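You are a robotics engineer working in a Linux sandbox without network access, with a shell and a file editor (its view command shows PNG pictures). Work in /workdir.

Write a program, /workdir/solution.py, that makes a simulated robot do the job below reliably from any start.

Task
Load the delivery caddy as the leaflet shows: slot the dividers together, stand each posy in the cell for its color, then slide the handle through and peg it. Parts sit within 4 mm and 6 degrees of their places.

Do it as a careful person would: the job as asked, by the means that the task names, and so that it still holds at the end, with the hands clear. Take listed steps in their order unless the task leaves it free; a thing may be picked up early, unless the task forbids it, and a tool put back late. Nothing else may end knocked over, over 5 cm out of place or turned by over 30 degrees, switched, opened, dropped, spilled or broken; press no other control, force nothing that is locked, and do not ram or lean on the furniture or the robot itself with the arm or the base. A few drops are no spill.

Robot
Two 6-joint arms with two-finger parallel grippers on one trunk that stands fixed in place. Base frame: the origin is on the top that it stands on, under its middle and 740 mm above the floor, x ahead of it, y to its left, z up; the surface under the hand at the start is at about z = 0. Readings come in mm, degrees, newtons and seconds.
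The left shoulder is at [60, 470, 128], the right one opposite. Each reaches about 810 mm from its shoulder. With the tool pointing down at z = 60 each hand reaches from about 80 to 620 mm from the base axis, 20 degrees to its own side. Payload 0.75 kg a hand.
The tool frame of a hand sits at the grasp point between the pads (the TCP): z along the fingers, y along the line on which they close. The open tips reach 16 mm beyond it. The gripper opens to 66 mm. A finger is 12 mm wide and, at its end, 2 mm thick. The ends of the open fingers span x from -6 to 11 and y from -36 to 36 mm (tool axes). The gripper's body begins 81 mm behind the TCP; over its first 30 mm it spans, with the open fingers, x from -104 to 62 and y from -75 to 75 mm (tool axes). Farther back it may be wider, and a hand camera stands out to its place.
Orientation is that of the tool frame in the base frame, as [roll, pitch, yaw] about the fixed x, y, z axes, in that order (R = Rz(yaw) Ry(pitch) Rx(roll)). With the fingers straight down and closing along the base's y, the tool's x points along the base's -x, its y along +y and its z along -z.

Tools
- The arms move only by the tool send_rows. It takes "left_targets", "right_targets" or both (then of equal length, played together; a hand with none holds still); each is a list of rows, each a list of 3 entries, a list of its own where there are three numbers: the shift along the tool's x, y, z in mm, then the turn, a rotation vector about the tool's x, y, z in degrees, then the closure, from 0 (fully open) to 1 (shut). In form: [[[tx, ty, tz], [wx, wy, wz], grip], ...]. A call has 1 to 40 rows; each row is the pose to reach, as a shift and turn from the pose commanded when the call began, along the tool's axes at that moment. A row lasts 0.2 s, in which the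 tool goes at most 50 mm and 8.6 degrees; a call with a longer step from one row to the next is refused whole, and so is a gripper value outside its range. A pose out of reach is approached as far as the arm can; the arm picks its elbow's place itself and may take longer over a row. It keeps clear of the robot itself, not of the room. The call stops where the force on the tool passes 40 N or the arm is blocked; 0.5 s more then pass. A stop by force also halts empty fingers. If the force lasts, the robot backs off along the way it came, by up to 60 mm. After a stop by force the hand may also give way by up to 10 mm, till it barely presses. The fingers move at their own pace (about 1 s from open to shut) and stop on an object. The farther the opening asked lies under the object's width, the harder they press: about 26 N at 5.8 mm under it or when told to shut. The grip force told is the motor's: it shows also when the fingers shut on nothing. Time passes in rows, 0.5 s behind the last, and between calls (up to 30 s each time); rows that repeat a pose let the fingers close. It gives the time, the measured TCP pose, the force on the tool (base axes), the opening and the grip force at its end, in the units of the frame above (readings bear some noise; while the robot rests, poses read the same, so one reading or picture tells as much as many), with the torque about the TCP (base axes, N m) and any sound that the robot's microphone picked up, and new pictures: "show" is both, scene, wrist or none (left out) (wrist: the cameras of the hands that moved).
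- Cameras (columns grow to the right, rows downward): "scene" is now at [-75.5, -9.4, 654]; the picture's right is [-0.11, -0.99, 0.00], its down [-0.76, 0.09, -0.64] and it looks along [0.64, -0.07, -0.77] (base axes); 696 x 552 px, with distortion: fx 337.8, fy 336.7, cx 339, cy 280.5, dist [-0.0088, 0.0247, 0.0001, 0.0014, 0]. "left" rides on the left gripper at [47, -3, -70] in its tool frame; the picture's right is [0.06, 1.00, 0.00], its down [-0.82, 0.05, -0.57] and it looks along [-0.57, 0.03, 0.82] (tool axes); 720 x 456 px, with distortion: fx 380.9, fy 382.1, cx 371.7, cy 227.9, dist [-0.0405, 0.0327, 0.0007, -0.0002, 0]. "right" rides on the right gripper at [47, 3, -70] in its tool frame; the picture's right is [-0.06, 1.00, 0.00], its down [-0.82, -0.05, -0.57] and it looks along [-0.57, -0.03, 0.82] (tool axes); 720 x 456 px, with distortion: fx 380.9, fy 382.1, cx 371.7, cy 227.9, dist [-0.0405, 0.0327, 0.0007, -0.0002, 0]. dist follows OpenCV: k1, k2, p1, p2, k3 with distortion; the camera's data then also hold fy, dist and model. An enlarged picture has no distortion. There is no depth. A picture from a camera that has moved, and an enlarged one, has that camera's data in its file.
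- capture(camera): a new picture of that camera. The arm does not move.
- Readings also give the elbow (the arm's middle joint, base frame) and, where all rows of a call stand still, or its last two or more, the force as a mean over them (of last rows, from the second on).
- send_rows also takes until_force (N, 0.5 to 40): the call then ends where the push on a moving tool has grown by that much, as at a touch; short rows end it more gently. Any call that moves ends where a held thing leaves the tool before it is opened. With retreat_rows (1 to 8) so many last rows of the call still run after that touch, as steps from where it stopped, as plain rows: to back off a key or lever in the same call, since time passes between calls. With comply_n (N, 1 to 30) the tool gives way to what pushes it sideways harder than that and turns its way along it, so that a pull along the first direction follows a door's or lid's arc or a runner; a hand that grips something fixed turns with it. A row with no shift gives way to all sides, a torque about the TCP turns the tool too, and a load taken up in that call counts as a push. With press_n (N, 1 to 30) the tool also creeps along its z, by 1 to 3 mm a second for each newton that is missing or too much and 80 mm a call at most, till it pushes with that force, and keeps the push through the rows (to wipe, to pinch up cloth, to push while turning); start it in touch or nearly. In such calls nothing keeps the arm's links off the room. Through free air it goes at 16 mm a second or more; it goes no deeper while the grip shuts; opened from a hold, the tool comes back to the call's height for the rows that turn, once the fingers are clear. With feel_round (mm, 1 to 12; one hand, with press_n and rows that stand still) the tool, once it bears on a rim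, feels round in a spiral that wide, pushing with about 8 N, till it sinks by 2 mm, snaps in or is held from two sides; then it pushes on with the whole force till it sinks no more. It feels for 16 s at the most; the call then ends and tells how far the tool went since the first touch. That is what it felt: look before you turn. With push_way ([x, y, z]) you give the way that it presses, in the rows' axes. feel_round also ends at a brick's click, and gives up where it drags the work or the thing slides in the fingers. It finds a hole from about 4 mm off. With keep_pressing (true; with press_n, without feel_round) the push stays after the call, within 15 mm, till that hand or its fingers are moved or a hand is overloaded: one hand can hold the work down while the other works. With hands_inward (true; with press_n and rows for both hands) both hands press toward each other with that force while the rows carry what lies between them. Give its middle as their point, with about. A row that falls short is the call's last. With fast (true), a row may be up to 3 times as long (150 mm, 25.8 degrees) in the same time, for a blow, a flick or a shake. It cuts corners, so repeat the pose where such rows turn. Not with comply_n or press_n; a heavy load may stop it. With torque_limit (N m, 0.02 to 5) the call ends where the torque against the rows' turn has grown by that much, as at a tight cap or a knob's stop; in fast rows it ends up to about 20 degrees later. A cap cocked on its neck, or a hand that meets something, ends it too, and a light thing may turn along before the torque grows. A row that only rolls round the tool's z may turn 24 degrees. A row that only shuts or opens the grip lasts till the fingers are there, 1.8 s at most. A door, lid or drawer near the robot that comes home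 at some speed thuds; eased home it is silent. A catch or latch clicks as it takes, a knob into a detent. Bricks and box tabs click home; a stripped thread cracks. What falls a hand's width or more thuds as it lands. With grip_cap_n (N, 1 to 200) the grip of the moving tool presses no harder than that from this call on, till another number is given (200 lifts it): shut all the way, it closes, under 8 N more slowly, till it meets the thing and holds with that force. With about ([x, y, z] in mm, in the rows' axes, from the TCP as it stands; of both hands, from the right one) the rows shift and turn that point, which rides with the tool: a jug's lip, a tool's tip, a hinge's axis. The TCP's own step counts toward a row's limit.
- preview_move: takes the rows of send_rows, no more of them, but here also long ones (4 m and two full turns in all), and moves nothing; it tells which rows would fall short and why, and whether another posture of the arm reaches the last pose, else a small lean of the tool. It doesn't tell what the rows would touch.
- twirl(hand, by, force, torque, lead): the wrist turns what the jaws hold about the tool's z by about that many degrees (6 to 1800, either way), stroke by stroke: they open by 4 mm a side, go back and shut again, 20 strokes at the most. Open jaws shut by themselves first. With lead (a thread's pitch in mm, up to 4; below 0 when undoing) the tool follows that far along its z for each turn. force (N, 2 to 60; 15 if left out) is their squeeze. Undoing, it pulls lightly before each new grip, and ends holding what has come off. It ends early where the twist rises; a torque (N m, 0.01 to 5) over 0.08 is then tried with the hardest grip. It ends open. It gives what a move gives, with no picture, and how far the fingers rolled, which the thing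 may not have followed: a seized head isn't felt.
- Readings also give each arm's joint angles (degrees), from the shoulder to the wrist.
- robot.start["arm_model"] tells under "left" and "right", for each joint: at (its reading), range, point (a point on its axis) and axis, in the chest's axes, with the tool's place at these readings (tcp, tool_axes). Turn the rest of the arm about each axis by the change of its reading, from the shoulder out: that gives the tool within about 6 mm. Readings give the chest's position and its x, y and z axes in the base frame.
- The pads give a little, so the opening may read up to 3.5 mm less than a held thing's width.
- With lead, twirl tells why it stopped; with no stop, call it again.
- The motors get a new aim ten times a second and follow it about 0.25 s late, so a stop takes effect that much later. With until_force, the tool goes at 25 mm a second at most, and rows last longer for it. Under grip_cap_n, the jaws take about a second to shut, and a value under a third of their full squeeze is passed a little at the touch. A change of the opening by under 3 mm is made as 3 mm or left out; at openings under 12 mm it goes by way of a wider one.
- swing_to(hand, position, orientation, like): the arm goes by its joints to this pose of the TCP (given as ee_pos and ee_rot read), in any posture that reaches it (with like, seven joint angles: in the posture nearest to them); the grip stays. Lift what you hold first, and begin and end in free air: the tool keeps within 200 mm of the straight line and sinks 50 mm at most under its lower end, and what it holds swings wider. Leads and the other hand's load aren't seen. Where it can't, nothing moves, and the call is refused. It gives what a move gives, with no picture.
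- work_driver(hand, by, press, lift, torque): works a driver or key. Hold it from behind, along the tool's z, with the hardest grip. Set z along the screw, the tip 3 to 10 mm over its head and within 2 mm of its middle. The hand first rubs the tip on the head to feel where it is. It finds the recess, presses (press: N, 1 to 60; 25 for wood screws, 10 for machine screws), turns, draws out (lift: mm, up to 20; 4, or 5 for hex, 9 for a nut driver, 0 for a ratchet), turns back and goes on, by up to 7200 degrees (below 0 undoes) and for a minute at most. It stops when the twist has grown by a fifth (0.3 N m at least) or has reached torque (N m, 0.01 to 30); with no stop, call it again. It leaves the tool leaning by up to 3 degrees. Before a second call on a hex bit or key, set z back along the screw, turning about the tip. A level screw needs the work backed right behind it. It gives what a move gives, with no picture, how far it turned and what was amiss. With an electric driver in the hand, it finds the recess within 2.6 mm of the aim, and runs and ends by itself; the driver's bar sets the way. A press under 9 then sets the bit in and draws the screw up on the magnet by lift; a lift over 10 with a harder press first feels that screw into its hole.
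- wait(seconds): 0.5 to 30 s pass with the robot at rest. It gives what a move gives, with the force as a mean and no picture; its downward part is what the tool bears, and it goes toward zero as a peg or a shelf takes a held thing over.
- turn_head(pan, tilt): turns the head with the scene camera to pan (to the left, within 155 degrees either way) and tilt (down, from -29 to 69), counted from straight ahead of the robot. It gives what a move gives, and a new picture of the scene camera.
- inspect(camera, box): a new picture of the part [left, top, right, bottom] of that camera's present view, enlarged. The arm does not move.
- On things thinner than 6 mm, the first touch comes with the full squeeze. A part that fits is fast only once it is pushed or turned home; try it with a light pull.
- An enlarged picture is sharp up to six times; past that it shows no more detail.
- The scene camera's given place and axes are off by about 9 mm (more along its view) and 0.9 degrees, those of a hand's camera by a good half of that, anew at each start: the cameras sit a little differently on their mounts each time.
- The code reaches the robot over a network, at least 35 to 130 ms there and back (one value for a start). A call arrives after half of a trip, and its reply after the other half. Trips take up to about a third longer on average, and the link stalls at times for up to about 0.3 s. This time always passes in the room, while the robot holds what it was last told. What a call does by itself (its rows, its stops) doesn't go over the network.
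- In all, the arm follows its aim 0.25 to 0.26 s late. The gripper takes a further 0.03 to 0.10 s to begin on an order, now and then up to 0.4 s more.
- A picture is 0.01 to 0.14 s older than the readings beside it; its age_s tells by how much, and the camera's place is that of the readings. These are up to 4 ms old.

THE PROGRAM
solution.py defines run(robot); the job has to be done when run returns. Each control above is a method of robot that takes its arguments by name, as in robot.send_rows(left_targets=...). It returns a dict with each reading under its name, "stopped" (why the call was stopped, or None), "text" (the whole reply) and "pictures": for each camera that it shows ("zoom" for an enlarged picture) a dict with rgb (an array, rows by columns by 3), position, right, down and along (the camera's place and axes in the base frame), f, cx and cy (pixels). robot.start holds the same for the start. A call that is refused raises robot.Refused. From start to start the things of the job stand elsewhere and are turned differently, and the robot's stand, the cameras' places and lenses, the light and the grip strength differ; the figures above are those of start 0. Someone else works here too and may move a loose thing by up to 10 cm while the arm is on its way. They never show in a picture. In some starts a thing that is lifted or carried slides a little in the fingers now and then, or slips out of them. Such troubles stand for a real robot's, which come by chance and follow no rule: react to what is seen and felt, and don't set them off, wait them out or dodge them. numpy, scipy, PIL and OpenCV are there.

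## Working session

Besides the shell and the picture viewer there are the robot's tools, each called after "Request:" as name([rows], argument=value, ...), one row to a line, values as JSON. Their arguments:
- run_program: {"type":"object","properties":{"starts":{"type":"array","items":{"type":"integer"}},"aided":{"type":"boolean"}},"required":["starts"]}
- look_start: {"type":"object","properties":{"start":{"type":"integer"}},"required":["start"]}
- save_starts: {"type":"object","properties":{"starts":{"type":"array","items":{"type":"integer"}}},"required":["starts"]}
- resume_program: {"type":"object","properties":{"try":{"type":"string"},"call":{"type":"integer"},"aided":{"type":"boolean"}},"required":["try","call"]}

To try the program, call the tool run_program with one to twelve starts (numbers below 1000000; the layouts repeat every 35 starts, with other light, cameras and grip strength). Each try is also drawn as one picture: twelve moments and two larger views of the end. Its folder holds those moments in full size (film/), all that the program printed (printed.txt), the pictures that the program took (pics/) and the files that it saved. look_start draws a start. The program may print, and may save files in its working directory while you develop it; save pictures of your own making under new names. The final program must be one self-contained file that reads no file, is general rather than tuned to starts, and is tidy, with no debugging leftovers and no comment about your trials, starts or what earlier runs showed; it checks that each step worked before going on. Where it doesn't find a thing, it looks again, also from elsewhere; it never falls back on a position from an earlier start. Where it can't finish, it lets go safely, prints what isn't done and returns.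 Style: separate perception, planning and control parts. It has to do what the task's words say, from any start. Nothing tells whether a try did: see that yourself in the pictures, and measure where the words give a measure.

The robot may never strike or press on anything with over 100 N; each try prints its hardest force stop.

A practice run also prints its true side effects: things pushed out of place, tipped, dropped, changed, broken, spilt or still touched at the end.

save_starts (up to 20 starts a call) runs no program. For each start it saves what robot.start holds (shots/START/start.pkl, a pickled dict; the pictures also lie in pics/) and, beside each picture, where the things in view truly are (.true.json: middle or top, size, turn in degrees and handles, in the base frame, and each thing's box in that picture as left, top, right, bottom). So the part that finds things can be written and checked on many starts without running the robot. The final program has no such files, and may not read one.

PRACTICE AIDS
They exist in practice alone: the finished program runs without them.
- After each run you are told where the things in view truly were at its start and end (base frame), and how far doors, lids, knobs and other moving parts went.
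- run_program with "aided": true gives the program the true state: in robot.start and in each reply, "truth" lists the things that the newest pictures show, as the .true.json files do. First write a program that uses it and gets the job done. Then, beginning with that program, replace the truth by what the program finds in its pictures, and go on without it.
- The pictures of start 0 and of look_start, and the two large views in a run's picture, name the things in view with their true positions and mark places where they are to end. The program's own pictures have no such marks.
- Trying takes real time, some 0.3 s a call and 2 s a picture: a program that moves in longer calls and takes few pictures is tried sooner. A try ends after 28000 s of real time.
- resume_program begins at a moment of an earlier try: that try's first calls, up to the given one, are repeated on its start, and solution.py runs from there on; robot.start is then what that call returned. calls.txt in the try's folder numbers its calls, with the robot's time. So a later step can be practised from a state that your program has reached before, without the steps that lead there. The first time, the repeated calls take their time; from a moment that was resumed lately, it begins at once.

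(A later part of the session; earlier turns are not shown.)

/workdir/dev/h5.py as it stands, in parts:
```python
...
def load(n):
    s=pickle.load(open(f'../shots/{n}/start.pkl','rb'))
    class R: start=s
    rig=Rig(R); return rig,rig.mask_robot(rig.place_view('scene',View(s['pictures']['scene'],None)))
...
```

```bash
cd /workdir/dev && cat src/i_job.py
```

```text
# ======================================================================================
# The job
# ======================================================================================
class Jammed(Setback):
    """A thing does not go on into its seat."""


class Job:
    """Works through the steps, checking each, and looks again when one goes wrong."""

    SETBACKS = 7                # borne in one step before giving up
    SIGHTINGS = 7               # of the caddy, to calibrate an arm

    def __init__(self, robot):
        self.rig = Rig(robot)
        self.arms = list(self.rig.arms.values())
        self.scene = Scene(self.rig)
        self.planner = Planner(self.rig, self.scene)
        self.placed = {}        # the thing of each step that is done, by the step's name

    # Getting about and looking round

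    def travel(self, arm, goal):
        if norm(arm.q - goal) < 2 and norm(arm.pose[:3, 3] - arm.model.tool(goal)[:3, 3]) < 6:
            return
        if not arm.in_step:
            arm.resynchronise()
        arm.travel(self.planner.route(arm, goal))

    def stand_by(self, arm, busy=()):
        """Takes the arm to its own side, from where its camera watches the caddy."""
        self.travel(arm, self.planner.lookout(arm, busy))

    def park(self):
        for arm in sorted(self.arms, key=lambda a: -a.model.side * a.pose[1, 3]):
            above = arm.model.joints(np.array([shift(z * Z) @ arm.pose for z in (120, 80, 40)]))
            for q in above[np.isfinite(strain(above)) & (arm.pose[2, 3] < 170)][:1]:
                self.travel(arm, q)
            self.travel(arm, arm.model.joints(arm.model.parked))

    def first_look(self):
        self.park()
        for pan, tilt in ((0, 56), (0, 48), (20, 56), (-20, 56)):
            self.rig.aim_head(pan, tilt)
            with suppress(Astray):
                return self.scene.survey()
        raise Astray("the caddy is not in sight")

    def look_for(self, wanted):
        """Looks at the whole table, then from near by with the hands' cameras, till the test is met."""
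        self.park()
        self.scene.survey()
        if wanted():
            return
        for arm, q in self.planner.searching_postures():
            other = self.rig.other(arm)
            self.travel(other, other.model.joints(other.model.parked))
            self.travel(arm, q)
            self.scene.update(self.rig.look(arm.hand))
            if wanted():
                return
        raise Astray("a part is nowhere to be seen")

    def calibrate(self, arm):
        """Looks at the caddy from the postures that tell most about the arm's errors."""
        calibration, caddy = Calibration(arm.model), self.scene.caddy
        postures = self.planner.viewpoints(arm, caddy.position + 50 * Z, (240, 400))
        for _ in range(min(2 * self.SIGHTINGS, len(postures))):
            doubts = calibration.doubt(postures)
            best = np.argmax(np.log1p((doubts / calibration.MODEL_NOISE) ** 2).sum(1) - norm(postures - arm.q, axis=1) / 400)
            self.travel(arm, postures[best])
            arm.rest()
            view = self.rig.look(arm.hand)
            spread = np.clip(1.5 * doubts[best], (2, 2, 2, 0.6, 0.6, 0.6), (14, 14, 14, 3.5, 3.5, 3.5))
            fit = camera_from_caddy(view, caddy, spread, self.scene.others(caddy))
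            if fit.good(0.7, 250):
                calibration.add(view, fit)
            if len(calibration.sightings) == self.SIGHTINGS:
                break
            postures = np.delete(postures, best, axis=0)
        self.stand_by(arm)
        if len(calibration.sightings) < self.SIGHTINGS or np.median(norm(calibration.misfits(), axis=1)) > 4:
            raise Astray(f"the {arm.hand} hand's camera does not find the caddy")
        if self.scene.check_caddy() > 1.5:
            raise Astray("the caddy has been moved")

    # Handling a thing

    def grasp(self, thing, arm, grip, width):
        arm.open_on_the_way(open_for(width))
        self.travel(arm, arm.model.joints(thing.pose @ grip @ shift(-STANDOFF * Z)))
        self.scene.check_before_grasp(arm, thing)
        self.scene.glance()
        arm.glide(thing.pose @ grip @ shift(-0.6 * STANDOFF * Z))
        try:
            arm.settle(thing.pose @ grip, 1.2, tries=5)
            arm.set_opening(0, grip_cap_n=GRIPS[thing.kind].force)
            if not max(1.2, width - 4.5) < arm.opening < width + 6:
                raise Astray(f"the fingers missed the {thing}")
        except Setback:
            self.release(arm)
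            raise
        hold = inv(arm.pose) @ thing.pose
        arm.held, arm.hold = thing, shift(-apply(hold @ grip, (PAD_X, 0, 9))[1] * Y) @ hold

    def pick(self, thing, arm, grip, width):
        self.grasp(thing, arm, grip, width)
        arm.taken_from, thing.carrier = thing.pose, None
        arm.glide(shift(GRIPS[thing.kind].lift * Z) @ arm.pose)

    def release(self, arm):
        arm.held = None
        arm.set_opening(max(open_for(arm.opening + 1) * (arm.closure == 1), arm.opening))
        arm.glide(arm.pose @ shift(-STANDOFF * Z))

    def lay(self, arm, pose):
        self.travel(arm, arm.model.joints(shift(35 * Z) @ pose @ inv(arm.hold)))
        self.scene.check_in_hand(arm)
        arm.glide(shift(8 * Z) @ pose @ inv(arm.hold))
        arm.glide(shift(-0.5 * Z) @ pose @ inv(arm.hold), step=4, learn=False)
        self.release(arm)

    def hand_over(self, arm, pose, pick):
        self.travel(arm, arm.model.joints(pose @ inv(arm.hold)))
        self.scene.check_in_hand(arm)
        self.grasp(arm.held, *pick)
        pick.arm.taken_from = arm.taken_from
        self.release(arm)

    def aim(self, arm, stage):
        return self.scene.caddy.pose @ stage.pose @ inv(arm.hold)

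    def advance(self, arm, stage, way):
        """Takes the held thing to a stage of its way in, and makes sure that it has got there."""
        def lag():
            return (self.aim(arm, stage) - arm.pose)[:3, 3] @ way

        caddy_before = self.scene.caddy.position
        arm.glide(self.aim(arm, stage), step=8, learn=bool(stage.tolerance))
        for radius in (2.0, 3.5):
            if lag() > 4.5:
                arm.wiggle(self.aim(arm, stage), way, radius)
        if stage.look and lag() <= 4.5:
            self.scene.check_in_hand(arm)
            if norm(self.scene.caddy.position - caddy_before) > 9 or lag() > 8:
                raise Jammed(f"the {arm.held} pushes against the caddy")
            if not stage.tolerance:
                arm.glide(self.aim(arm, stage), learn=False)
        elif lag() > 4.5:
            raise Jammed(f"the {arm.held} does not go in")
        if stage.tolerance:
            arm.settle(self.aim(arm, stage), stage.tolerance, apply(arm.hold, arm.held.shape.corners), tries=7)

    def insert(self, step, arm, stages):
        thing, planned = arm.held, self.aim(arm, stages[0])
        self.travel(arm, arm.model.joints(planned))
        self.scene.check_in_hand(arm)
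        if norm(twist_of(inv(planned) @ self.aim(arm, stages[0]))) > 8:
            return      # it has slid in the fingers, so the way in is planned anew
        arm.glide(self.aim(arm, stages[0]))
        way = self.scene.caddy.pose[:3, :3] @ unit((stages[-1].pose - stages[0].pose)[:3, 3])
        passed = []
        try:
            for stage in stages[1:]:
                passed.append(arm.pose)
                self.advance(arm, stage, way)
        except Setback:
            for pose in passed[::-1] if arm.held else []:
                arm.glide(pose, learn=False)
            raise
        self.release(arm)
        thing.carrier, thing.seat, self.placed[step.name] = self.scene.caddy, stages[-1].pose, thing
        self.review([step])

    # The steps

    def review(self, steps):
        """Measures the things of these steps; a step whose thing is out of place is undone."""
        steps = [step for step in steps if step.name in self.placed]
        views = self.scene.caddy_views([self.placed[step.name] for step in steps])
        for step in steps:
            if not self.scene.check_seat(views, self.placed[step.name], step):
                del self.placed[step.name]
                raise Setback(f"{step.name} is not in its place")

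    def make_move(self, step, things, directly=True):
        """Makes the best next move that brings one of the things nearer to the step's seat."""
        ways = ways_in(step, self.placed.get(HANDLE.name, HANDLE).seat)
        plans = [(*self.planner.next_move(thing, ways, directly), thing) for thing in things]
        _, move, thing = min(plans, key=lambda plan: plan[0])
        if move is None:
            self.put_back()
            raise Setback(f"no way was found to bring the {thing} to its place")
        self.stand_by(self.rig.other(move.arm), self.planner.busy_parts(thing, move))
        if isinstance(move, Pick):
            self.pick(thing, *move)
        elif isinstance(move, Lay):
            self.lay(*move)
        elif isinstance(move, HandOver):
            self.hand_over(*move)
        else:
            self.insert(step, *move)

    def spare(self, step, how_many=1):
        """The things that could serve for the step, looked for if need be."""
        def enough():
            return self.scene.caddy.pose is not None and len(self.scene.spare(step)) >= how_many

        if not enough():
            self.look_for(enough)
        return self.scene.spare(step)

    def free_pegs(self):
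        """Lays aside pegs that the handle's ends would put out of the hands' reach."""
        ends = apply(self.scene.caddy.pose, [BAR_HALF * X, -BAR_HALF * X])
        for peg in sorted(self.spare(STEPS[-1], 2), key=lambda peg: peg not in self.rig.held()):
            if not self.rig.held() and norm(ends - peg.position, axis=1).min() < 100:
                self.make_move(STEPS[-1], [peg], directly=False)
            if peg in self.rig.held():
                self.make_move(STEPS[-1], [peg], directly=False)

    def place(self, step):
        if step is HANDLE:
            self.free_pegs()
        for _ in range(10):
            self.make_move(step, self.rig.held() or self.spare(step))
            if step.name in self.placed:
                return
        raise Setback(f"{step.name} gets no nearer to its place")

    def put_back(self):
        for arm in self.arms:
            if arm.held:
                self.lay(arm, arm.taken_from)

    def recover(self, thoroughly):
        """Frees a hand that has lost its thing, and brings the picture of the scene up to date."""
        for arm in self.arms:
            if arm.closure == 1 and not arm.held:
                self.release(arm)
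        for view in [self.rig.look(hand) for hand in HANDS] + [self.rig.panorama()]:
            self.scene.update(view)
        if thoroughly or self.scene.caddy.pose is None:
            self.look_for(lambda: self.scene.caddy.pose is not None)

    def persist(self, action, *arguments):
        """Tries the action till it works, looking round after each setback."""
        for attempt in range(self.SETBACKS):
            try:
                if attempt:
                    self.recover(thoroughly=attempt % 2 == 0)
                return action(*arguments)
            except Setback as setback:
                print(f"Setback: {setback}.")
        raise Setback("too many setbacks")

    def undone(self):
        return [step for step in STEPS if step.name not in self.placed]

    def next_step(self):
        """Does the first step that is not done, and after the last of a kind checks all of that kind."""
        for step in self.undone()[:1]:
            self.place(step)
            if step.kind in ("posy", "peg") and all(other.kind != step.kind for other in self.undone()):
                for arm in self.arms:
                    self.stand_by(arm)
                self.review([other for other in STEPS if other.kind == step.kind])

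    def work(self):
        self.first_look()
        for arm in self.arms:
            self.persist(self.calibrate, arm)
        for _ in range(2 * len(STEPS)):
            self.persist(self.next_step)


def run(robot):
    job = Job(robot)
    try:
        job.work()
    except Setback as setback:
        print(f"Giving up: {setback}.")
        with suppress(Setback):
            job.put_back()
    with suppress(Setback):
        job.park()
    print("Not done: " + ", ".join(step.name for step in job.undone()) if job.undone() else "The caddy is loaded.")
```

```bash
cd /workdir/dev && sed -n 228,322p src/g_plan.py
```

```text
        """Options of passing the thing to the other hand, high above the table."""
        grips = GRIPS[thing.kind]
        for (giver, start), yaw, roll in itertools.product(starts.items(), range(0, 180, 30), (0, 60, -60)):
            taker, station = self.rig.other(giver), flat_pose(240, 0, yaw, 260) @ turn(X * roll)
            given = self.offers(giver, thing, [station], poses, widths).prices + start.prices.min(0)
            taken = (self.offers(taker, thing, [station], grips.poses, grips.widths).prices
                     + np.minimum(ends[taker].prices.min(0), 20) + grips.prices)
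            totals = given[:, :, None, None] + taken
            for index in np.argsort(totals, axis=None)[:min(150, np.isfinite(totals).sum())]:
                s, g, t, h = np.unravel_index(index, totals.shape)
                first, second = grips.symmetries[s] @ poses[g], grips.symmetries[t] @ grips.poses[h]
                centres, radii = hand_balls(open_for(grips.widths[h]))
                if clearance(apply(second, centres), radii, hand_parts(first, open_for(widths[g]))) > 12:
                    pick = Pick(taker, inv(grips.symmetries[s]) @ second, grips.widths[h])
                    yield (totals[s, g, t, h] + self.DETOUR, (start.prices[:, g].argmin(), g),
                           HandOver(giver, station @ grips.symmetries[s], pick))
                    break

    def viewpoints(self, arm, target, distances, yaws=(-180, 180), leans=(-20, 45), spins=(-150, 150)):
        """Postures, well clear of everything, in which the hand's camera sees the target past the fingers."""
        sight = unit([-0.33, 0, 0.94])
        yaw, lean, spin, distance = np.random.default_rng(0).uniform(*zip(yaws, leans, spins, distances), (1000, 4)).T
        poses = pointing(yaw, lean) @ np.array([turn(sight * angle) for angle in spin])
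        poses[:, :3, 3] = target - np.einsum("nij,nj->ni", poses[:, :3, :3], arm.model.camera[:3, 3] + np.outer(distance, sight))
        q = arm.model.joints(poses)
        q = q[strain(q) < 0.5]
        return q[(self.gaps(arm, q, FULL_OPENING, self.obstacles()) >= (25, 30, 200)).all(1)] if len(q) else q

    def lookout(self, arm, busy):
        """A posture on the arm's own side from which its camera sees the caddy, well away from
        the other arm and the busy parts."""
        target, busy = self.scene.caddy.position.round(-1) + 80 * Z, [*busy, *self.rig.other(arm).parts()]
        q = self.viewpoints(arm, target, (430, 540), np.sort(np.multiply((-45, -100), arm.model.side)), (15, 42), (0, 0))
        centres, radii = hand_balls(FULL_OPENING)
        aside = (arm.model.tool(q)[:, :3, 3] - target) * (1, arm.model.side, 1)
        q = q[np.argsort(strain(q) + norm(aside - (-150, 310, 220), axis=1) / 100)]
        return next((joints for joints in q if clearance(apply(arm.model.tool(joints), centres), radii, busy, 99.0) > 80),
                    arm.model.joints(arm.model.parked))

    def searching_postures(self):
        """Arms and postures that show the table from near by, first where the scene camera can't see it."""
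        places = lattice(range(60, 661, 20), range(-480, 621, 20), [8])
        places = places[self.scene.clutter.distance(places + 120 * Z) > 0]
        places = places[clearance(places[:, None], 0.0, self.obstacles()) > 5]
        interest = np.where(self.rig.lens("scene").shows(places, self.obstacles()), 1.0, 8.0)
        nearby = norm(places[:, None] - places, axis=2) < 150
        for _ in range(10):
            middle = np.argmax(nearby @ interest)
            options = []
            for arm in self.rig.arms.values():
                for q in self.viewpoints(arm, places[middle], (320, 430))[:12]:
                    lens = self.rig.lens(arm.hand, q)
                    options.append((lens.shows(places, self.obstacles()) & (norm(places - lens.eye, axis=1) < 480), arm, q))
            interest[nearby[middle]] *= 0.6
            if options:
                shown, arm, q = max(options, key=lambda option: interest @ option[0])
                interest[shown] *= 0.05
                yield arm, q

    def leg(self, arm, a, b):
        """Joint readings from a to b, a thing in the hand staying as high and as upright as at the ends."""
        fractions = np.linspace(0, 1, int(np.abs((b - a) * [1, 1, 1, 0.5, 0.5, 0.5]).max() / 1.2) + 3)
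        q = a + np.outer(fractions, b - a)
        if arm.held and arm.held.kind != "peg":
            poses = arm.model.tool(q)
            poses[:, 2, 3] = np.linspace(poses[0, 2, 3], poses[-1, 2, 3], len(q))
            up = (poses @ arm.hold)[:, :3, 2]
            wanted = unit(up[0] + np.outer(fractions, up[-1] - up[0]))
            swing = unit(np.cross(up, wanted)) * np.arccos((up * wanted).sum(1).clip(-1, 1))[:, None]
            poses[:, :3, :3] = Rotation.from_rotvec(swing).as_matrix() @ poses[:, :3, :3]
            q = arm.model.joints(poses)
        return q

    def route(self, arm, goal):
        """Legs from where the arm is to the goal's joint readings, by a lazily checked roadmap."""
        ends = np.array([arm.q, goal])
        if np.isnan(ends).any():
            raise Setback(f"a pose is out of the {arm.hand} arm's reach")
        obstacles = self.obstacles(but=arm.held) + self.rig.other(arm).parts()
        opening = max(arm.opening, FULL_OPENING * (1 - arm.closure))
        end_gaps, end_places = self.gaps(arm, ends, opening, obstacles, arm.held), arm.model.tool(ends)[:, :3, 3]
        steepest = max(120, ends[:, 4].max() + 1)

        def clear(q, care):
            if np.isnan(q).any() or np.abs(np.diff(q, axis=0)).max() > 12 or not 8 < q[:, 4].min() <= q[:, 4].max() < steepest:
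                return False
            away = norm(arm.model.tool(q)[:, None, :3, 3] - end_places, axis=2)[..., None]
            needed = np.minimum((end_gaps - 2 + away * [0.08, 0.1, 0.6] * care).min(1), self.ROOM * care)
            return all((self.gaps(arm, q[::n], opening, obstacles, arm.held) >= needed[::n]).all() for n in (7, 1))

        along = arm.model.tool(np.nan_to_num(self.leg(arm, *ends)))
        anchors = along[np.linspace(0, len(along) - 1, 5).astype(int)]
        anchors[:, :3, 3] = 0
        anchors = list(zip(np.linspace(*end_places, 5), anchors))
        sway = (0, 0, 30) if arm.held and arm.held.kind == "posy" else (18, 18, 25)
```

```bash
cd /workdir/dev && cat dbg.py trace.py data.py ev.py; cat mock.py; ls; ls ../runs | tail -30
```

```text
import sys,pickle,time,traceback
np.set_printoptions(precision=2,suppress=True,linewidth=200)
_n=[0]
def overlay(views,shape,pose,others=(),tag=''):
    ims=[]
    for v in views:
        im=cv2.convertScaleAbs(v.rgb,alpha=min(2.5,115/v.rgb[v.blind==0].mean()) if (v.blind==0).any() else 1)[...,::-1].copy(); o=Outline(v,shape,pose,pose,others)
        im[cv2.morphologyEx(v.blind,cv2.MORPH_GRADIENT,np.ones((2,2)))>0]=(255,0,255)
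        for p in np.rint(o.pixels).astype(int): im[p[1]:p[1]+2,p[0]:p[0]+2]=(0,255,0)
        ims.append(im)
    H=max(i.shape[0] for i in ims)
    _n[0]+=1; cv2.imwrite(f'o{_n[0]:03d}_{tag}.jpg',np.hstack([np.pad(i,((0,H-i.shape[0]),(0,0),(0,0))) for i in ims])); return _n[0]
KIND={'delivery caddy':'caddy','handle bar':'bar','handle peg':'peg','table posy':'posy','long divider':'long divider','short divider':'short divider'}
def truth_pose(t):
    k=KIND[t['name']]; yaw=t['yaw']; c=t['centre']
    if k=='caddy' and yaw>0: yaw-=180
    if k=='peg': return flat_pose(c[0],c[1],yaw+90,8)@turn(Y*-90)@shift(0,0,3)
    return flat_pose(c[0],c[1],yaw,{'bar':9,'long divider':6,'short divider':6}.get(k,0))
def jmove(arm,pose):
    q0,q1=arm.q,arm.model.joints(pose); arm.travel([q0+np.outer(np.linspace(0,1,50),q1-q0)])
def say(a,t=''):
    r=a.rig.readings; h=a.hand; print(t,r['time_s'],h,a.pose[:3,3].round(1),'F',r[h+'_wrist_force'],'o',r[h+'_opening'],r[h+'_grasp_force'],r['stopped'] or '',r.get('sound',''))
def save_view(v,name,**k):
    pickle.dump(dict(png=cv2.imencode('.png',v.rgb)[1],blind=cv2.imencode('.png',v.blind)[1],pose=v.pose,told=v.told,focal=v.focal,centre=v.centre,dist=v.dist,**k),open(name,'wb'))
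def load_view(name):
    d=pickle.load(open(name,'rb')); T=d['told']
    v=View(dict(rgb=cv2.imdecode(d['png'],-1),position=T[:3,3],right=T[:3,0],down=T[:3,1],along=T[:3,2],f=d['focal'][0],fy=d['focal'][1],cx=d['centre'][0]+.5,cy=d['centre'][1]+.5,dist=d['dist']),d['pose'])
    v.blind=cv2.imdecode(d['blind'],-1); return v,d
LOG=[]; TRUTHS=[]
def wrap(cls,name,before=None,after=None):
    f=getattr(cls,name)
    def g(self,*a,**k):
        b=before(self,*a,**k) if before else None
        r=f(self,*a,**k)
        if after: after(self,r,b,*a,**k)
        return r
    setattr(cls,name,g)
TR={'t':None,'calls':0,'pics':0}
def _call(self,r,b,name,**k):
    TR['calls']+=1; TR['pics']+=len(r.get('pictures') or {})
    if r.get('truth'): TR['t']=r['truth']; TRUTHS.append((TR['calls'],r.get('time_s'),r['truth'],[self.readings[h+'_ee_pos'] for h in HANDS]))
    if r.get('stopped') or 'out of reach' in r.get('text',''): print('   TEXT',r['text'][:400].replace('\n',' | '))
    if r.get('stopped') or r.get('sound') or 'sound' in r.get('text','') : print('   !! call',TR['calls'],name,r.get('stopped'),'|',[l for l in r['text'].split('\n') if 'sound' in l or 'heard' in l])
wrap(Rig,'call',after=_call)
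def true_of(thing): return ''
_find=Scene.find
FITS=[]; _locate=locate
def locate(*a,**k): FITS.append(_locate(*a,**k)); return FITS[-1]
def find(self,views,thing,spread,pivot=None,*a,**k):
    t0=time.time(); P=thing.pose
    FITS.clear()
    try: _find(self,views,thing,spread,pivot,*a,**k); f=max(FITS,key=lambda f:f.merit)
    except Setback:
        print('   NOT FOUND',thing,[(round(float(f.quality),2),f.count) for f in FITS],'call',TR['calls'],'o',overlay(views,thing.shape,P,self.others(thing),'lost'),true_of(thing)); raise
    pv=shift(P[:3,3]) if pivot is None else pivot; d=twist_of(inv(pv)@f.pose@inv(P)@pv)
    if thing.kind!='caddy' or norm(d)>1:
        print(f'   find {thing} q{f.quality:.2f} n{f.count} d',d.round(1),true_of(Thing(thing.kind,f.pose)),'o',overlay(views,thing.shape,f.pose,self.others(thing),thing.kind[:4]))
    return f
Scene.find=find
def _plan(self,r,t0,thing,ways,*a):
    m=r[1]; print(f'  plan {thing} {thing.position.round(0)} {r[0]:.1f}',type(m).__name__,m and m.arm.hand,f'lean {angle_between(m.grip[:3,2],-Z):.0f} at {m.grip[0,3]:.0f}' if isinstance(m,Pick) else '',f'({time.time()-t0:.1f}s) call',TR['calls'])
wrap(Planner,'next_move',lambda *a:time.time(),_plan)
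wrap(Arm,'set_opening',after=lambda s,r,b,o,**k:o==0 and say(s,'   grip'))
def _fb(self,path,*a,**k): return self.q,self.load.copy(),self.wander.copy()
wrap(Arm,'follow',_fb,lambda s,r,b,path,rest=0,learn=True:LOG.append((s.hand,*b,np.array(path),s.q,learn,str(s.held))))
def note(self,r,b,arm,stage,way):
    r=self.rig.readings; h=arm.hand
    print('   stage',twist_of(inv(self.scene.caddy.pose@stage.pose)@arm.held.pose).round(1),'F',r[h+'_wrist_force'],'o',r[h+'_opening'])
wrap(Job,'advance',after=note)
wrap(Arm,'wiggle',lambda s,p,w,r:print('   WIGGLE',s.held,r,'lag',round((p-s.pose)[:3,3]@w,1),'call',TR['calls']))
wrap(Job,'place',lambda s,st:print('==',st.name,'t',s.rig.readings['time_s'],'real',round(time.time()-TR['t0']),'call',TR['calls']))
wrap(Job,'recover',lambda s,thoroughly:print('   RECOVER',thoroughly,'call',TR['calls']))
wrap(Scene,'check_seat',after=lambda s,r,b,v,t,st:print('   seat',st.name,r,(inv(st.seat)@t.seat)[:3,3].round(1)))
wrap(Calibration,'add',after=lambda s,r,b,*a:len(s.sightings)==7 and print('calib',s.model.errors.round(1),norm(s.misfits(),axis=1).round(1)))
def _upd(s,r,b,view,anew=False):
    TR['u']=TR.get('u',0)+1; save_view(view,'pano.pkl' if TR['u']==1 else f"view{TR['u']}.pkl",truth=TR['t'])
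    print('   update',TR['u'],'lost',[str(t) for t in s.kit if t.pose is None],'moved',[(str(t),t.position.round(0).tolist()) for t,p in zip(s.kit,b) if TR['u']>1 and t.pose is not None and (p is None or norm(p[:3,3]-t.position)>6)])
wrap(Scene,'update',lambda s,*a,**k:[t.pose for t in s.kit],_upd)
def _state(s,*a):
    d=dict(kit=[(t.pose,t.seat,t.carrier and s.scene.kit.index(t.carrier)) for t in s.scene.kit],placed={k:s.scene.kit.index(t) for k,t in s.placed.items()},mount=s.rig.scene_mount,
      arms=[dict(errors=a.model.errors,cam=a.model.nominal_camera,held=a.held and s.scene.kit.index(a.held),**{k:getattr(a,k) for k in 'command closure load wander hold taken_from in_step'.split()}) for a in s.arms])
    STATES[TR['calls']]=d; pickle.dump((STATES,s.scene.clutter.field.astype(np.float16)),open('states.pkl','wb'))
STATES={}
_init=Job.__init__
def init(s,robot): _init(s,robot); TR['job']=s
Job.__init__=init
wrap(Planner,'next_move',lambda *a:TR.get('live') and _state(TR['job']))
wrap(Job,'recover',lambda s,thoroughly:_state(s))
def restore(job,folder,call):
    S,field=pickle.load(open(f'/workdir/runs/{folder}/states.pkl','rb')); d=S[call]; sc=job.scene
    for t,(p,s,c) in zip(sc.kit,d['kit']): t.pose,t.seat,t.carrier=p,s,None if c is None else sc.kit[c]
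    job.placed={k:sc.kit[i] for k,i in d['placed'].items()}; job.rig.scene_mount=d['mount']; sc.clutter.field=field.astype(float); sc.surveyed=True
    for a,e in zip(job.arms,d['arms']):
        e=dict(e); a.model.nominal_camera=e.pop('cam'); a.model.set_errors(e.pop('errors')); h=e.pop('held'); a.held=None if h is None else sc.kit[h]; a.__dict__.update(e)
_run=run
def run(robot):
    out=sys.stdout; sys.stdout=open('out.txt','w',buffering=1); TR['t0']=time.time(); TR['live']=1
    try: _run(robot)
    except Exception: traceback.print_exc(file=sys.stdout)
    pickle.dump(LOG,open('log.pkl','wb')); pickle.dump(TRUTHS,open('truths.pkl','wb')); print('done',TR['calls'],TR['pics'],round(time.time()-TR['t0']))
    sys.stdout=out; L=open('out.txt').read().split('\n'); print(sum('Setback:' in l for l in L),'setbacks;',L[-3][:100],L[-2])
def truth_things(tr):
    cols=iter(FRONT_ROW+BACK_ROW)
    T=[Thing(KIND[t['name']],truth_pose(t),next(cols) if t['name']=='table posy' else None) for t in tr]
    return T+[Thing('rack',T[1].pose@shift(0,-36,-6))]
import sys; sys.path.insert(0,'/workdir')
from solution import *
import glob,json,os
def things_of(tr):
    cols=iter(FRONT_ROW+BACK_ROW)
    T=[Thing(KIND[t['name']],truth_pose(t),next(cols) if t['name']=='table posy' else None) for t in tr]
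    return T+[Thing('rack',T[1].pose@shift(0,-36,-6))]
from PIL import Image
def pic(f):
    d=json.load(open(f.replace('.png','.json'))); d['rgb']=np.array(Image.open(f).convert('RGB')); return d
def job_at(run,call=None):
    S,field=pickle.load(open(f'/workdir/runs/{run}/states.pkl','rb')); d=S[min(S) if call is None else max(k for k in S if k<=call)]
    class R: start=pickle.load(open(f'/workdir/shots/{int(run.split("start")[1])%35}/start.pkl','rb'))
    job=Job(R); sc=job.scene
    for t,(p,s,c) in zip(sc.kit,d['kit']): t.pose,t.seat,t.carrier=p,s,None if c is None else sc.kit[c]
    job.placed={k:sc.kit[i] for k,i in d['placed'].items()}; job.rig.scene_mount=d['mount']; sc.clutter.field=field.astype(float); sc.surveyed=True
    for a,e in zip(job.arms,d['arms']):
        e=dict(e); a.model.nominal_camera=e.pop('cam'); a.model.set_errors(e.pop('errors')); h=e.pop('held'); a.held=None if h is None else sc.kit[h]; a.__dict__.update(e)
        r=job.rig.readings; r[a.hand+'_ee_pos']=a.command[:3,3]; r[a.hand+'_ee_rot']=Rotation.from_matrix(a.command[:3,:3]).as_euler('xyz',degrees=True); r[a.hand+'_joint angles']=np.insert(a.model.solve(a.command),2,0)
    return job
def panos(pat='*'):
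    for f in sorted(glob.glob(f'/workdir/runs/{pat}/pano.pkl')):
        v,d=load_view(f); n=int(f.split('start')[1].split('/')[0])
        tr=json.load(open(f'/workdir/shots/{n%35}/pics/000_scene.true.json'))['things']
        yield n,v,things_of(tr)
def shots(ns=range(35)):
    for n in ns:
        s=pickle.load(open(f'/workdir/shots/{n}/start.pkl','rb'))
        class R: start=s
        rig=Rig(R); v=rig.mask_robot(rig.place_view('scene',View(s['pictures']['scene'],None)))
        yield n,v,things_of(json.load(open(f'/workdir/shots/{n}/pics/000_scene.true.json'))['things'])
"""summary of runs: python3 ev.py PATTERN"""
import sys,glob,re
for f in sorted(glob.glob(f'/workdir/runs/{sys.argv[1]}/out.txt')):
    L=open(f).read().split('\n'); print('##',f.split('/')[3],L[-3][:40],L[-2]); step='';n=0
    for i,l in enumerate(L):
        if l.startswith('=='): step=l[7:].split(' t ')[0]
        m=re.match(r'\s+find (.*) q(\S+) n(\d+) d \[(.*?)\]',l)
        odd=m and (max(abs(float(x)) for x in m[4].split())>5 or float(m[2])<.66)
        if odd or re.search('Setback|WIGGLE|!!|NOT FOUND|Error|Giving',l) or re.search(r"update.*moved \[\(",l):
            n+=1
            if n<int(sys.argv[2] if len(sys.argv)>2 else 14): print(f'  {i+1} [{step[:22]}]',re.sub(r'\s+',' ',l.strip())[:130])
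"""perception-free mock: tests planning and logic"""
from data import *
import solution as S
class Mock:
    Refused=RuntimeError
    def __init__(s,n,seed=0,trouble=0):
        st=pickle.load(open(f'/workdir/shots/{n}/start.pkl','rb')); s.start=st; s.r={k:v for k,v in st.items() if k!='pictures'}; s.r['text']=''
        (_,s.v,T),=shots([n]); s.v.pose=camera_from_caddy(s.v,T[0],[6,6,12,1,1,1]).pose; s.T=T; s.rng=np.random.default_rng(seed); s.trouble=trouble
        s.cmd={}; s.rows=0; s.log=[]; s.true={}; s.grip={}
    def setq(s,h):
        a=s.job.rig.arms[h]; qc=a.model.solve(s.cmd[h]); assert not np.isnan(qc).any(),'unreachable'
        m,hf=a.model.friction(qc); q=np.clip(np.delete(s.r[h+'_joint angles'],2),qc-m-hf,qc-m+hf); P=a.model.chain(q)[2]
        s.r=dict(s.r); s.r[h+'_ee_pos']=P[:3,3]; s.r[h+'_ee_rot']=Rotation.from_matrix(P[:3,:3]).as_euler('xyz',degrees=True); s.r[h+'_joint angles']=np.insert(q,2,0)
        if h in s.grip: s.true[s.grip[h][0]]=P@s.grip[h][1]
        return P
    def swing_to(s,hand,position,orientation,like):
        P=shift(position); P[:3,:3]=Rotation.from_euler('xyz',orientation,degrees=True).as_matrix(); s.cmd[hand]=P; s.setq(hand); s.r['stopped']=None; return s.r
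    def turn_head(s,pan,tilt): return dict(s.r,pictures=s.start['pictures'])
    def drop(s,t,near,rest,spread):
        for i in range(2000):
            P=flat_pose(*(near[:2]+s.rng.normal(size=2)*(spread+i*.3)),s.rng.uniform(0,360))@rest
            oth=[Thing(o.kind,p) for o,p in s.true.items() if o is not t]+s.job.rig.fixtures(); c=apply(P,t.shape.balls[:,:3])
            if clearance(c,t.shape.balls[:,3],oth)>8 and (s.job.scene.clutter.distance(c)-t.shape.balls[:,3]).min()>5: s.true[t]=P; return
    def send_rows(s,left_targets=None,right_targets=None,**k):
        h='left' if left_targets else 'right'; c0=s.cmd[h]; s.r['stopped']=None
        for t,w,g in left_targets or right_targets:
            s.cmd[h]=c0@twist(np.r_[t,w]); P=s.setq(h); s.rows+=1
            if g<1: s.grip.pop(h,None); s.r[h+'_opening']=66*(1-g)
            elif h not in s.grip:
                o0=s.r[h+'_opening']; s.r[h+'_opening']=0; line=apply(P,[(PAD_X,y,z) for y in np.arange(-int(o0/2)-.5,o0/2) for z in (10,15)])
                for th,p in s.true.items():
                    n=(th.shape.distance(apply(inv(p),line))<0).reshape(-1,2).any(1).sum()
                    if n and th.kind in GRIPS: s.grip[h]=(th,inv(P)@p); s.r[h+'_opening']=n-(th.kind=='posy')*2
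            elif s.trouble and len(left_targets or right_targets)>8 and s.rng.random()<s.trouble:
                th=s.grip.pop(h)[0]; s.drop(th,P[:3,3],LOOKS[th.kind].rests[-1 if th.kind!='peg' else 0],30); s.r[h+'_opening']=0; s.r['stopped']='left'; s.log.append(f'[drop {th}]'); break
        return s.r
def patch(M):
    def update(sc,view=None,anew=False):
        if not M.true:
            T=list(M.T)
            for t in sc.kit:
                o=next((o for o in T if str(o)==str(t)),None)
                if o: T.remove(o); M.true[t]=o.pose
        for t,p in M.true.items():
            if t.carrier is None and t not in sc.rig.held(): sc.move(t,p)
    def survey(sc):
        update(sc)
        if not sc.surveyed: sc.clutter.carve(M.v,sc.things); sc.surveyed=True
    def find(sc,views,t,*a,**k):
        if norm(M.true[t][:3,3]-t.position)>15: raise Astray('gone')
        sc.move(t,M.true[t])
    Scene.update,Scene.survey,Scene.find=update,survey,find; Scene.glance=lambda *a:None; Scene.caddy_views=lambda *a:[]
    Rig.look=Rig.panorama=lambda *a,**k:None
    def cal(job,arm):
        ps=job.planner.viewpoints(arm,job.scene.caddy.position+50*Z,(240,400))
        for q in ps[:3]: job.travel(arm,q)
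        job.stand_by(arm)
    Job.calibrate=cal
_i=Job.__init__
def init(j,r): _i(j,r); r.job=j
Job.__init__=init
for name,tag in (('pick',lambda t,a,*r:a.hand[0].upper()),('lay',lambda *a:'_'),('hand_over',lambda *a:'h'),('insert',lambda *a:' ')):
    def mk(f,tag):
        def g(j,*a): j.rig.robot.log.append(tag(*a)); return f(j,*a)
        return g
    setattr(Job,name,mk(getattr(Job,name),tag))
_route=Planner.route
def route(pl,arm,goal):
    t0=time.time()
    try:
        r=_route(pl,arm,goal)
        if time.time()-t0>2: pl.rig.robot.log.append(f'({time.time()-t0:.0f}s)')
        return r
    except Setback:
        ends=np.array([arm.q,goal]); ob=pl.obstacles(but=arm.held)+pl.rig.other(arm).parts(); op=max(arm.opening,66*(1-arm.closure))
        print('ROUTE',arm.held,ends.round(0),arm.model.tool(ends)[:,:3,3].round(0),pl.gaps(arm,ends,op,ob,arm.held).round(0),sep='\n')
        leg=pl.leg(arm,*ends); print(len(leg),np.isnan(leg).any(),pl.gaps(arm,np.nan_to_num(leg),op,ob,arm.held)[::max(1,len(leg)//12)].round(0).T); raise
Planner.route=route
if __name__=='__main__':
    tr=float(sys.argv[1])
    for n in map(int,sys.argv[2:]):
        M=Mock(n%35,n,tr); patch(M); t0=time.time(); S.print=lambda *a:M.log.append('<'+' '.join(map(str,a))[:90]+'>')
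        try: S.run(M)
        except Exception: M.log.append(traceback.format_exc()[-700:])
        print(n,''.join(M.log),M.rows,f'{time.time()-t0:.0f}s',flush=True)
__pycache__
a.png
build.py
c1.py
c2.py
c3.py
cache
cal.pkl
data.py
dbg.py
e1.py
e2.py
e3.py
e4.py
e5.py
ed.py
ev.py
f1.py
f2.py
f3.py
f4.py
f5.py
g1.py
g2.py
h1.py
h2.py
h3.py
h4.py
h5.py
h6.py
h7.py
kin.py
m.png
m1.png
m1.txt
m2.txt
mk.sh
mock.py
mont.py
old_sol.py
p0.py
p1.py
p2.py
p3.py
p4.py
p5.py
p6.py
p7.py
p8.py
q1.py
q2.py
q3.py
q4.py
r1.py
r2.py
r3.py
selfc.pkl
sol.py
src
summ.py
t1.py
t2.py
t3.py
tints.pkl
trace.py
vis.py
x2.py
x3.py
xlib.py
010_start0
011_start36
011_start37
011_start40
011_start42
011_start46
011_start48
011_start52
011_start55
011_start58
011_start61
011_start64
011_start67
012_start102
012_start71
012_start73
012_start88
013_start105
013_start106
013_start108
013_start137
016_start142
016_start145
016_start147
016_start149
016_start151
016_start152
016_start154
016_start158
017_start145
```

```bash
cd /workdir/dev && cat q2.py q3.py q4.py; grep -n -A40 "== the left peg" ../runs/016_start151/out.txt | cut -c1-200 | head -70; grep -n "peg" ../runs/016_start151/out.txt | cut -c1-160 | head -30
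```

```text
from data import *
job=job_at('016_start145',600); pl=job.planner; peg=job.scene.spare(STEPS[-1])[0]; print(peg.pose.round(2),[(str(t),t.position.round(0)) for t in job.scene.on_table()])
G=GRIPS['peg']; arm=job.arms[0]; P=peg.pose@G.symmetries[:,None]@G.poses; q=arm.model.joints(P); ok=np.isfinite(strain(q))&(P[...,2,2]<-.5)&(abs(P[...,2,1])<.3)
for s,g in np.argwhere(ok)[::3]:
    print(s,g,q[s,g].round(0),min((round(float(pl.gaps(arm,q[s,g][None],open_for(G.widths[g]),[o])[0,0]),1),str(o)) for o in pl.obstacles(but=peg)))
from data import *
import re,collections
out=pickle.load(open('/workdir/runs/017_start145/prev.pkl','rb')); m=ArmModel('left',np.eye(4)); B=[];F=[]; why=collections.Counter()
for P,t in out:
    r=re.search(r'\(row (\d+): (.*?); short by (\S+) mm',t)
    k=int(r[1])-1 if r else len(P); why[r[2][:40] if r else t[:30]]+=1
    if r and 'body' in r[2] and k>0: B.append(between(P[k],P[k-1],[min(1,float(r[3])/7.84)])[0])
    if k>0 and 'REF' not in t: F.append(P[k-1])
print(why); B=np.array(B); pickle.dump((B,np.array(F)),open('selfc.pkl','wb'))
c,r=hand_balls(33.); foot=m.foot(); q=m.solve(B)
g=clearance(apply(B,c),r,[foot],200.); print('foot gap at boundary',np.percentile(g,[0,10,50,90,100]))
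for P,qq,gg in list(zip(B,q,g))[:45]:
    pts=apply(P,[(0,0,z) for z in (0,-80,-200)])-m.shoulder*[1,1,0]; print(qq[1:3].round(0),qq[4].round(0),round(gg),*[f'({norm(p[:2]):.0f},{p[2]:.0f})' for p in pts])
from data import *
B,F=pickle.load(open('selfc.pkl','rb')); m=ArmModel('left',np.eye(4)); s=m.shoulder*[1,1,0]
B=B[B[:,2,3]<150]; rng=np.random.default_rng(0)
def gap(x,P,K,J):
    h=x[:4*K].reshape(K,4); b=x[4*K:].reshape(J,4); hp=np.vstack([h[:,:3],h[:,:3]*[1,-1,1]]); hr=np.r_[h[:,3],h[:,3]]
    return (norm(apply(P,hp)[:,:,None]-s-b[:,:3],axis=-1)-hr[:,None]-b[:,3]).min((1,2))
for K,J in ((1,1),(2,1),(3,1),(2,2),(3,2)):
    best=None
    for i in range(25):
        x0=np.r_[np.c_[rng.normal(0,20,K),rng.uniform(0,50,K),rng.uniform(-150,0,K),np.full(K,50)].ravel(),np.c_[rng.normal(0,20,(J,2)),rng.uniform(0,80,J),np.full(J,120)].ravel()]
        r=least_squares(lambda x:np.r_[gap(x,B,K,J),(x-x0)*.01],x0,loss='soft_l1',max_nfev=60)
        if best is None or r.cost<best.cost: best=r
    print(K,J,best.x.reshape(-1,4).round(0).tolist(),np.percentile(gap(best.x,B,K,J),[0,5,50,95,98,100]))
259:== the left peg t 735.5 real 1001 call 553
260-  plan peg [118. 164.   8.] 3.1 Pick left lean 90 at -12 (12.4s) call 553
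261-  plan peg [215. 531.   8.] 3.1 Pick left lean 100 at -11 (0.2s) call 553
262-   find peg q0.67 n233 d [-0.5  0.3 -0.4 -0.2 -0.5  0.9]  o 74
263-   grip 756.0 left [208.3 534.4  19. ] F [-0.9, -0.7, -0.1] o 0.0 7.8  
264-Setback: the fingers missed the peg.
265-   RECOVER False call 565
266-   update 8 lost ['peg'] moved []
267-   update 9 lost ['peg'] moved []
268-   update 10 lost ['peg'] moved []
269:== the left peg t 758.9 real 1041 call 573
270-  plan peg [118. 164.   8.] 3.1 Pick left lean 90 at -12 (10.0s) call 573
271-   find peg q0.76 n224 d [-0.3  0.   1.3  0.5  0.1 -0.4]  o 75
272-   grip 779.7 left [117.2 172.2  20.9] F [-0.5, 1.0, 1.3] o 14.6 17.8  
273-  plan peg [119. 164.  31.] 3.1 Insert left  (2.4s) call 582
274-   find peg q0.81 n136 d [-2.   0.3  1.3 -0.   0.1 -0.3]  o 76
275-   stage [ 0.8 -0.5 -0.7 -0.  -0.   0. ] F [-0.1, 0.8, 2.8] o 14.6
276-   find peg q0.77 n80 d [ 0.1 -0.6  0.1  0.  -0.1  0.1]  o 77
277-   stage [ 0.5 -0.7  1.3  0.1  0.2 -0. ] F [5.4, 1.3, -2.6] o 14.6
278-   stage [ 0.3 -0.   0.5  0.2  0.2 -0.2] F [1.2, -0.4, 2.8] o 14.6
279-   find peg q0.89 n148 d [-0.2 -0.7 -0.9 -0.1  0.   0. ]  o 78
280-   seat the left peg True [ 0.6 -0.7 -1. ]
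281-== the right peg t 803.7 real 1089 call 601
282-   update 11 lost ['peg'] moved []
283-   update 12 lost ['peg'] moved []
284-   update 13 lost ['peg'] moved []
285-   update 14 lost ['peg'] moved []
286-   update 15 lost ['peg'] moved []
287-   update 16 lost ['peg'] moved []
288-   update 17 lost ['peg'] moved []
289-   update 18 lost ['peg'] moved []
290-   update 19 lost ['peg'] moved []
291-   update 20 lost ['peg'] moved []
292-   update 21 lost ['peg'] moved []
293-Setback: a part is nowhere to be seen.
294-   RECOVER False call 635
295-   update 22 lost ['peg'] moved []
296-   update 23 lost ['peg'] moved []
297-   update 24 lost ['peg'] moved []
298-== the right peg t 918.4 real 1179 call 643
299-   update 25 lost ['peg'] moved []
300-   update 26 lost ['peg'] moved []
301-   update 27 lost ['peg'] moved []
302-   update 28 lost ['peg'] moved []
303-   update 29 lost ['peg'] moved []
304-   update 30 lost ['peg'] moved []
305-   update 31 lost ['peg'] moved []
306-   update 32 lost ['peg'] moved []
307-   update 33 lost ['peg'] moved []
308-   update 34 lost ['peg'] moved []
309-   update 35 lost ['peg'] moved []
259:== the left peg t 735.5 real 1001 call 553
260:  plan peg [118. 164.   8.] 3.1 Pick left lean 90 at -12 (12.4s) call 553
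261:  plan peg [215. 531.   8.] 3.1 Pick left lean 100 at -11 (0.2s) call 553
262:   find peg q0.67 n233 d [-0.5  0.3 -0.4 -0.2 -0.5  0.9]  o 74
264:Setback: the fingers missed the peg.
266:   update 8 lost ['peg'] moved []
267:   update 9 lost ['peg'] moved []
268:   update 10 lost ['peg'] moved []
269:== the left peg t 758.9 real 1041 call 573
270:  plan peg [118. 164.   8.] 3.1 Pick left lean 90 at -12 (10.0s) call 573
271:   find peg q0.76 n224 d [-0.3  0.   1.3  0.5  0.1 -0.4]  o 75
273:  plan peg [119. 164.  31.] 3.1 Insert left  (2.4s) call 582
274:   find peg q0.81 n136 d [-2.   0.3  1.3 -0.   0.1 -0.3]  o 76
276:   find peg q0.77 n80 d [ 0.1 -0.6  0.1  0.  -0.1  0.1]  o 77
279:   find peg q0.89 n148 d [-0.2 -0.7 -0.9 -0.1  0.   0. ]  o 78
280:   seat the left peg True [ 0.6 -0.7 -1. ]
281:== the right peg t 803.7 real 1089 call 601
282:   update 11 lost ['peg'] moved []
283:   update 12 lost ['peg'] moved []
284:   update 13 lost ['peg'] moved []
285:   update 14 lost ['peg'] moved []
286:   update 15 lost ['peg'] moved []
287:   update 16 lost ['peg'] moved []
288:   update 17 lost ['peg'] moved []
289:   update 18 lost ['peg'] moved []
290:   update 19 lost ['peg'] moved []
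291:   update 20 lost ['peg'] moved []
292:   update 21 lost ['peg'] moved []
295:   update 22 lost ['peg'] moved []
296:   update 23 lost ['peg'] moved []
```

```bash
cd /workdir/dev && python3 -c "
import json
for n in range(35):
    T=json.load(open(f'/workdir/shots/{n}/pics/000_scene.true.json'))['things']
    print(n,[ (round(t['centre'][0]),round(t['centre'][1]),round(t['centre'][2]),round(t['yaw'])) for t in T if t['name'] in('handle peg','delivery caddy')])
"
```

```text
0 [(317, 45, 87, -90), (263, 382, 8, 175), (457, 159, 8, 30)]
1 [(377, 38, 87, -83), (167, 33, 8, -47), (197, 105, 8, -108)]
2 [(336, 162, 87, 93), (281, 393, 8, -97), (216, 188, 8, 111)]
3 [(345, 80, 87, -90), (338, 247, 8, -24), (417, 260, 8, 84)]
4 [(359, 14, 87, -91), (185, 381, 8, -173), (172, 95, 8, -88)]
5 [(320, 158, 87, -88), (178, 402, 8, 7), (151, 352, 8, 98)]
6 [(398, 57, 87, -86), (131, 118, 8, -153), (302, 415, 8, 36)]
7 [(330, 9, 87, -89), (481, 383, 8, -8), (132, 81, 8, -59)]
8 [(329, -29, 87, -90), (441, 207, 8, -38), (397, 143, 8, 110)]
9 [(328, 26, 87, -86), (485, 211, 8, 140), (310, 207, 8, -166)]
10 [(342, 21, 87, -85), (122, 106, 8, -165), (439, 192, 8, 75)]
11 [(324, 158, 87, -81), (218, 518, 8, -106), (115, 150, 8, -172)]
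12 [(303, 1, 87, -103), (124, 83, 8, -146), (125, 336, 8, -153)]
13 [(341, 19, 87, -101), (247, 223, 8, 84), (78, 215, 8, -127)]
14 [(343, 122, 87, 95), (163, 316, 8, -137), (139, 217, 8, 10)]
15 [(341, 67, 87, -93), (481, 221, 8, -179), (244, 382, 8, -48)]
16 [(390, 24, 87, 78), (237, 349, 8, -172), (121, 224, 8, 96)]
17 [(319, 1, 87, -87), (100, 310, 8, 168), (227, 332, 8, 6)]
18 [(338, 60, 87, -89), (290, 268, 8, 128), (406, 443, 8, -51)]
19 [(354, 84, 87, -86), (141, 42, 8, -116), (125, 267, 8, -150)]
20 [(384, 67, 87, -95), (177, 179, 8, 169), (115, 185, 8, 80)]
21 [(322, 14, 87, -91), (401, 399, 8, -15), (168, 20, 8, 1)]
22 [(327, 20, 87, -92), (255, 217, 8, 2), (457, 200, 8, 124)]
23 [(333, 80, 87, -96), (137, 51, 8, 123), (145, 100, 8, -40)]
24 [(334, 1, 87, -110), (88, 128, 8, -126), (275, 351, 8, 146)]
25 [(336, 51, 87, -85), (176, 44, 8, 87), (86, 228, 8, 3)]
26 [(345, 30, 87, -90), (299, 398, 8, 24), (437, 399, 8, -58)]
27 [(345, 30, 87, -90), (296, 203, 8, -117), (150, 63, 8, 35)]
28 [(336, -19, 87, -89), (170, 150, 8, 47), (456, 341, 8, 45)]
29 [(367, 70, 87, 86), (116, 42, 8, -167), (332, 401, 8, 132)]
30 [(376, 69, 87, -71), (186, 194, 8, 119), (479, 393, 8, -46)]
31 [(351, 44, 87, -90), (366, 404, 8, -96), (481, 202, 8, 152)]
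32 [(333, -54, 87, -94), (244, 323, 8, -160), (184, 51, 8, -166)]
33 [(352, 148, 87, 105), (285, 478, 8, -142), (234, 485, 8, 15)]
34 [(343, 62, 87, -87), (218, 415, 8, 100), (140, 269, 8, 149)]
```

```bash
cd /workdir && ls runs/016_start151 | tr '\n' ' ' | cut -c1-1500; sed -n 553,568p runs/016_start151/calls.txt | cut -c1-220; cd dev; python3 -c "
import pickle
T=pickle.load(open('../runs/016_start151/truths.pkl','rb'))
for c,t,tr,ee in T:
    if 540<c<620:
        print(c,t,[(x['centre'],x.get('yaw')) for x in tr if x['name']=='handle peg'])
" | cut -c1-200 | head -30
```

```text
calls.txt film film.png log.pkl o001_long.jpg o002_long.jpg o003_long.jpg o004_long.jpg o005_long.jpg o006_shor.jpg o007_shor.jpg o008_shor.jpg o009_shor.jpg o010_shor.jpg o011_shor.jpg o012_shor.jpg o013_shor.jpg o014_shor.jpg o015_shor.jpg o016_cadd.jpg o017_shor.jpg o018_shor.jpg o019_posy.jpg o020_posy.jpg o021_posy.jpg o022_posy.jpg o023_posy.jpg o024_posy.jpg o025_posy.jpg o026_posy.jpg o027_posy.jpg o028_posy.jpg o029_posy.jpg o030_posy.jpg o031_posy.jpg o032_posy.jpg o033_posy.jpg o034_posy.jpg o035_posy.jpg o036_posy.jpg o037_posy.jpg o038_posy.jpg o039_posy.jpg o040_posy.jpg o041_posy.jpg o042_posy.jpg o043_posy.jpg o044_posy.jpg o045_posy.jpg o046_posy.jpg o047_posy.jpg o048_posy.jpg o049_posy.jpg o050_posy.jpg o051_posy.jpg o052_posy.jpg o053_posy.jpg o054_posy.jpg o055_posy.jpg o056_posy.jpg o057_posy.jpg o058_posy.jpg o059_posy.jpg o060_posy.jpg o061_posy.jpg o062_posy.jpg o063_bar.jpg o064_bar.jpg o065_bar.jpg o066_bar.jpg o067_cadd.jpg o068_bar.jpg o069_bar.jpg o070_bar.jpg o071_bar.jpg o072_bar.jpg o073_bar.jpg o074_peg.jpg o075_peg.jpg o076_peg.jpg o077_peg.jpg o078_peg.jpg out.txt pano.pkl pics printed.txt solution.py states.pkl truths.pkl view10.pkl view100.pkl view101.pkl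 view102.pkl view103.pkl view104.pkl view105.pkl view106.pkl view107.pkl view108.pkl view11.pkl view12.pkl view13.pkl view14.pkl view15.pkl view16.pkl view17.pkl view18.pkl view19.pkl view2.pkl view20.pkl view21.pkl view22.pkl view23.pkl view24.pkl view25.pkl view26.pkl view27.pkl view28.
553 735.7 s capture
554 746.1 s send_rows
555 749.8 s send_rows
556 749.9 s inspect
557 750.0 s inspect
558 750.4 s capture
559 751.7 s send_rows
560 752.9 s send_rows
561 753.6 s send_rows
562 754.4 s send_rows
563 756.0 s send_rows
564 757.3 s send_rows
565 758.9 s send_rows
566 759.0 s capture
567 759.1 s capture
568 759.1 s inspect
541 726.6 [([218.0, 518.0, 8.0], -106.0), ([115.0, 150.0, 8.0], -172.0)]
542 727.8 [([218.0, 518.0, 8.0], -106.0), ([115.0, 150.0, 8.0], -172.0)]
543 728.8 [([218.0, 518.0, 8.0], -106.0), ([115.0, 150.0, 8.0], -172.0)]
544 None [([218.0, 518.0, 8.0], -106.0), ([115.0, 150.0, 8.0], -172.0)]
545 None [([218.0, 518.0, 8.0], -106.0), ([115.0, 150.0, 8.0], -172.0)]
546 None [([218.0, 518.0, 8.0], -106.0), ([115.0, 150.0, 8.0], -172.0)]
547 730.5 [([218.0, 518.0, 8.0], -106.0), ([115.0, 150.0, 8.0], -172.0)]
548 731.7 [([218.0, 518.0, 8.0], -106.0), ([115.0, 150.0, 8.0], -172.0)]
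549 733.9 [([218.0, 518.0, 8.0], -106.0), ([115.0, 150.0, 8.0], -172.0)]
550 735.5 [([218.0, 518.0, 8.0], -106.0), ([115.0, 150.0, 8.0], -172.0)]
551 None [([218.0, 518.0, 8.0], -106.0), ([115.0, 150.0, 8.0], -172.0)]
552 None [([218.0, 518.0, 8.0], -106.0), ([115.0, 150.0, 8.0], -172.0)]
553 None [([218.0, 518.0, 8.0], -106.0), ([115.0, 150.0, 8.0], -172.0)]
554 746.1 [([218.0, 518.0, 8.0], -106.0), ([115.0, 150.0, 8.0], -172.0)]
555 749.8 [([218.0, 518.0, 8.0], -106.0), ([115.0, 150.0, 8.0], -172.0)]
556 None [([218.0, 518.0, 8.0], -106.0), ([115.0, 150.0, 8.0], -172.0)]
557 None [([218.0, 518.0, 8.0], -106.0), ([115.0, 150.0, 8.0], -172.0)]
558 None [([218.0, 518.0, 8.0], -106.0), ([115.0, 150.0, 8.0], -172.0)]
559 751.7 [([176.0, 477.0, 8.0], -89.0), ([115.0, 150.0, 8.0], -172.0)]
560 752.9 [([159.0, 457.0, 8.0], -87.0), ([115.0, 150.0, 8.0], -172.0)]
561 753.6 [([159.0, 457.0, 8.0], -87.0), ([115.0, 150.0, 8.0], -172.0)]
562 754.4 [([159.0, 457.0, 8.0], -87.0), ([115.0, 150.0, 8.0], -172.0)]
563 756.0 [([159.0, 457.0, 8.0], -87.0), ([115.0, 150.0, 8.0], -172.0)]
564 757.3 [([159.0, 457.0, 8.0], -87.0), ([115.0, 150.0, 8.0], -172.0)]
565 758.9 [([159.0, 457.0, 8.0], -87.0), ([115.0, 150.0, 8.0], -172.0)]
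566 None [([159.0, 457.0, 8.0], -87.0), ([115.0, 150.0, 8.0], -172.0)]
567 None [([159.0, 457.0, 8.0], -87.0), ([115.0, 150.0, 8.0], -172.0)]
568 None [([159.0, 457.0, 8.0], -87.0), ([115.0, 150.0, 8.0], -172.0)]
569 None [([159.0, 457.0, 8.0], -87.0), ([115.0, 150.0, 8.0], -172.0)]
570 None [([159.0, 457.0, 8.0], -87.0), ([115.0, 150.0, 8.0], -172.0)]
```

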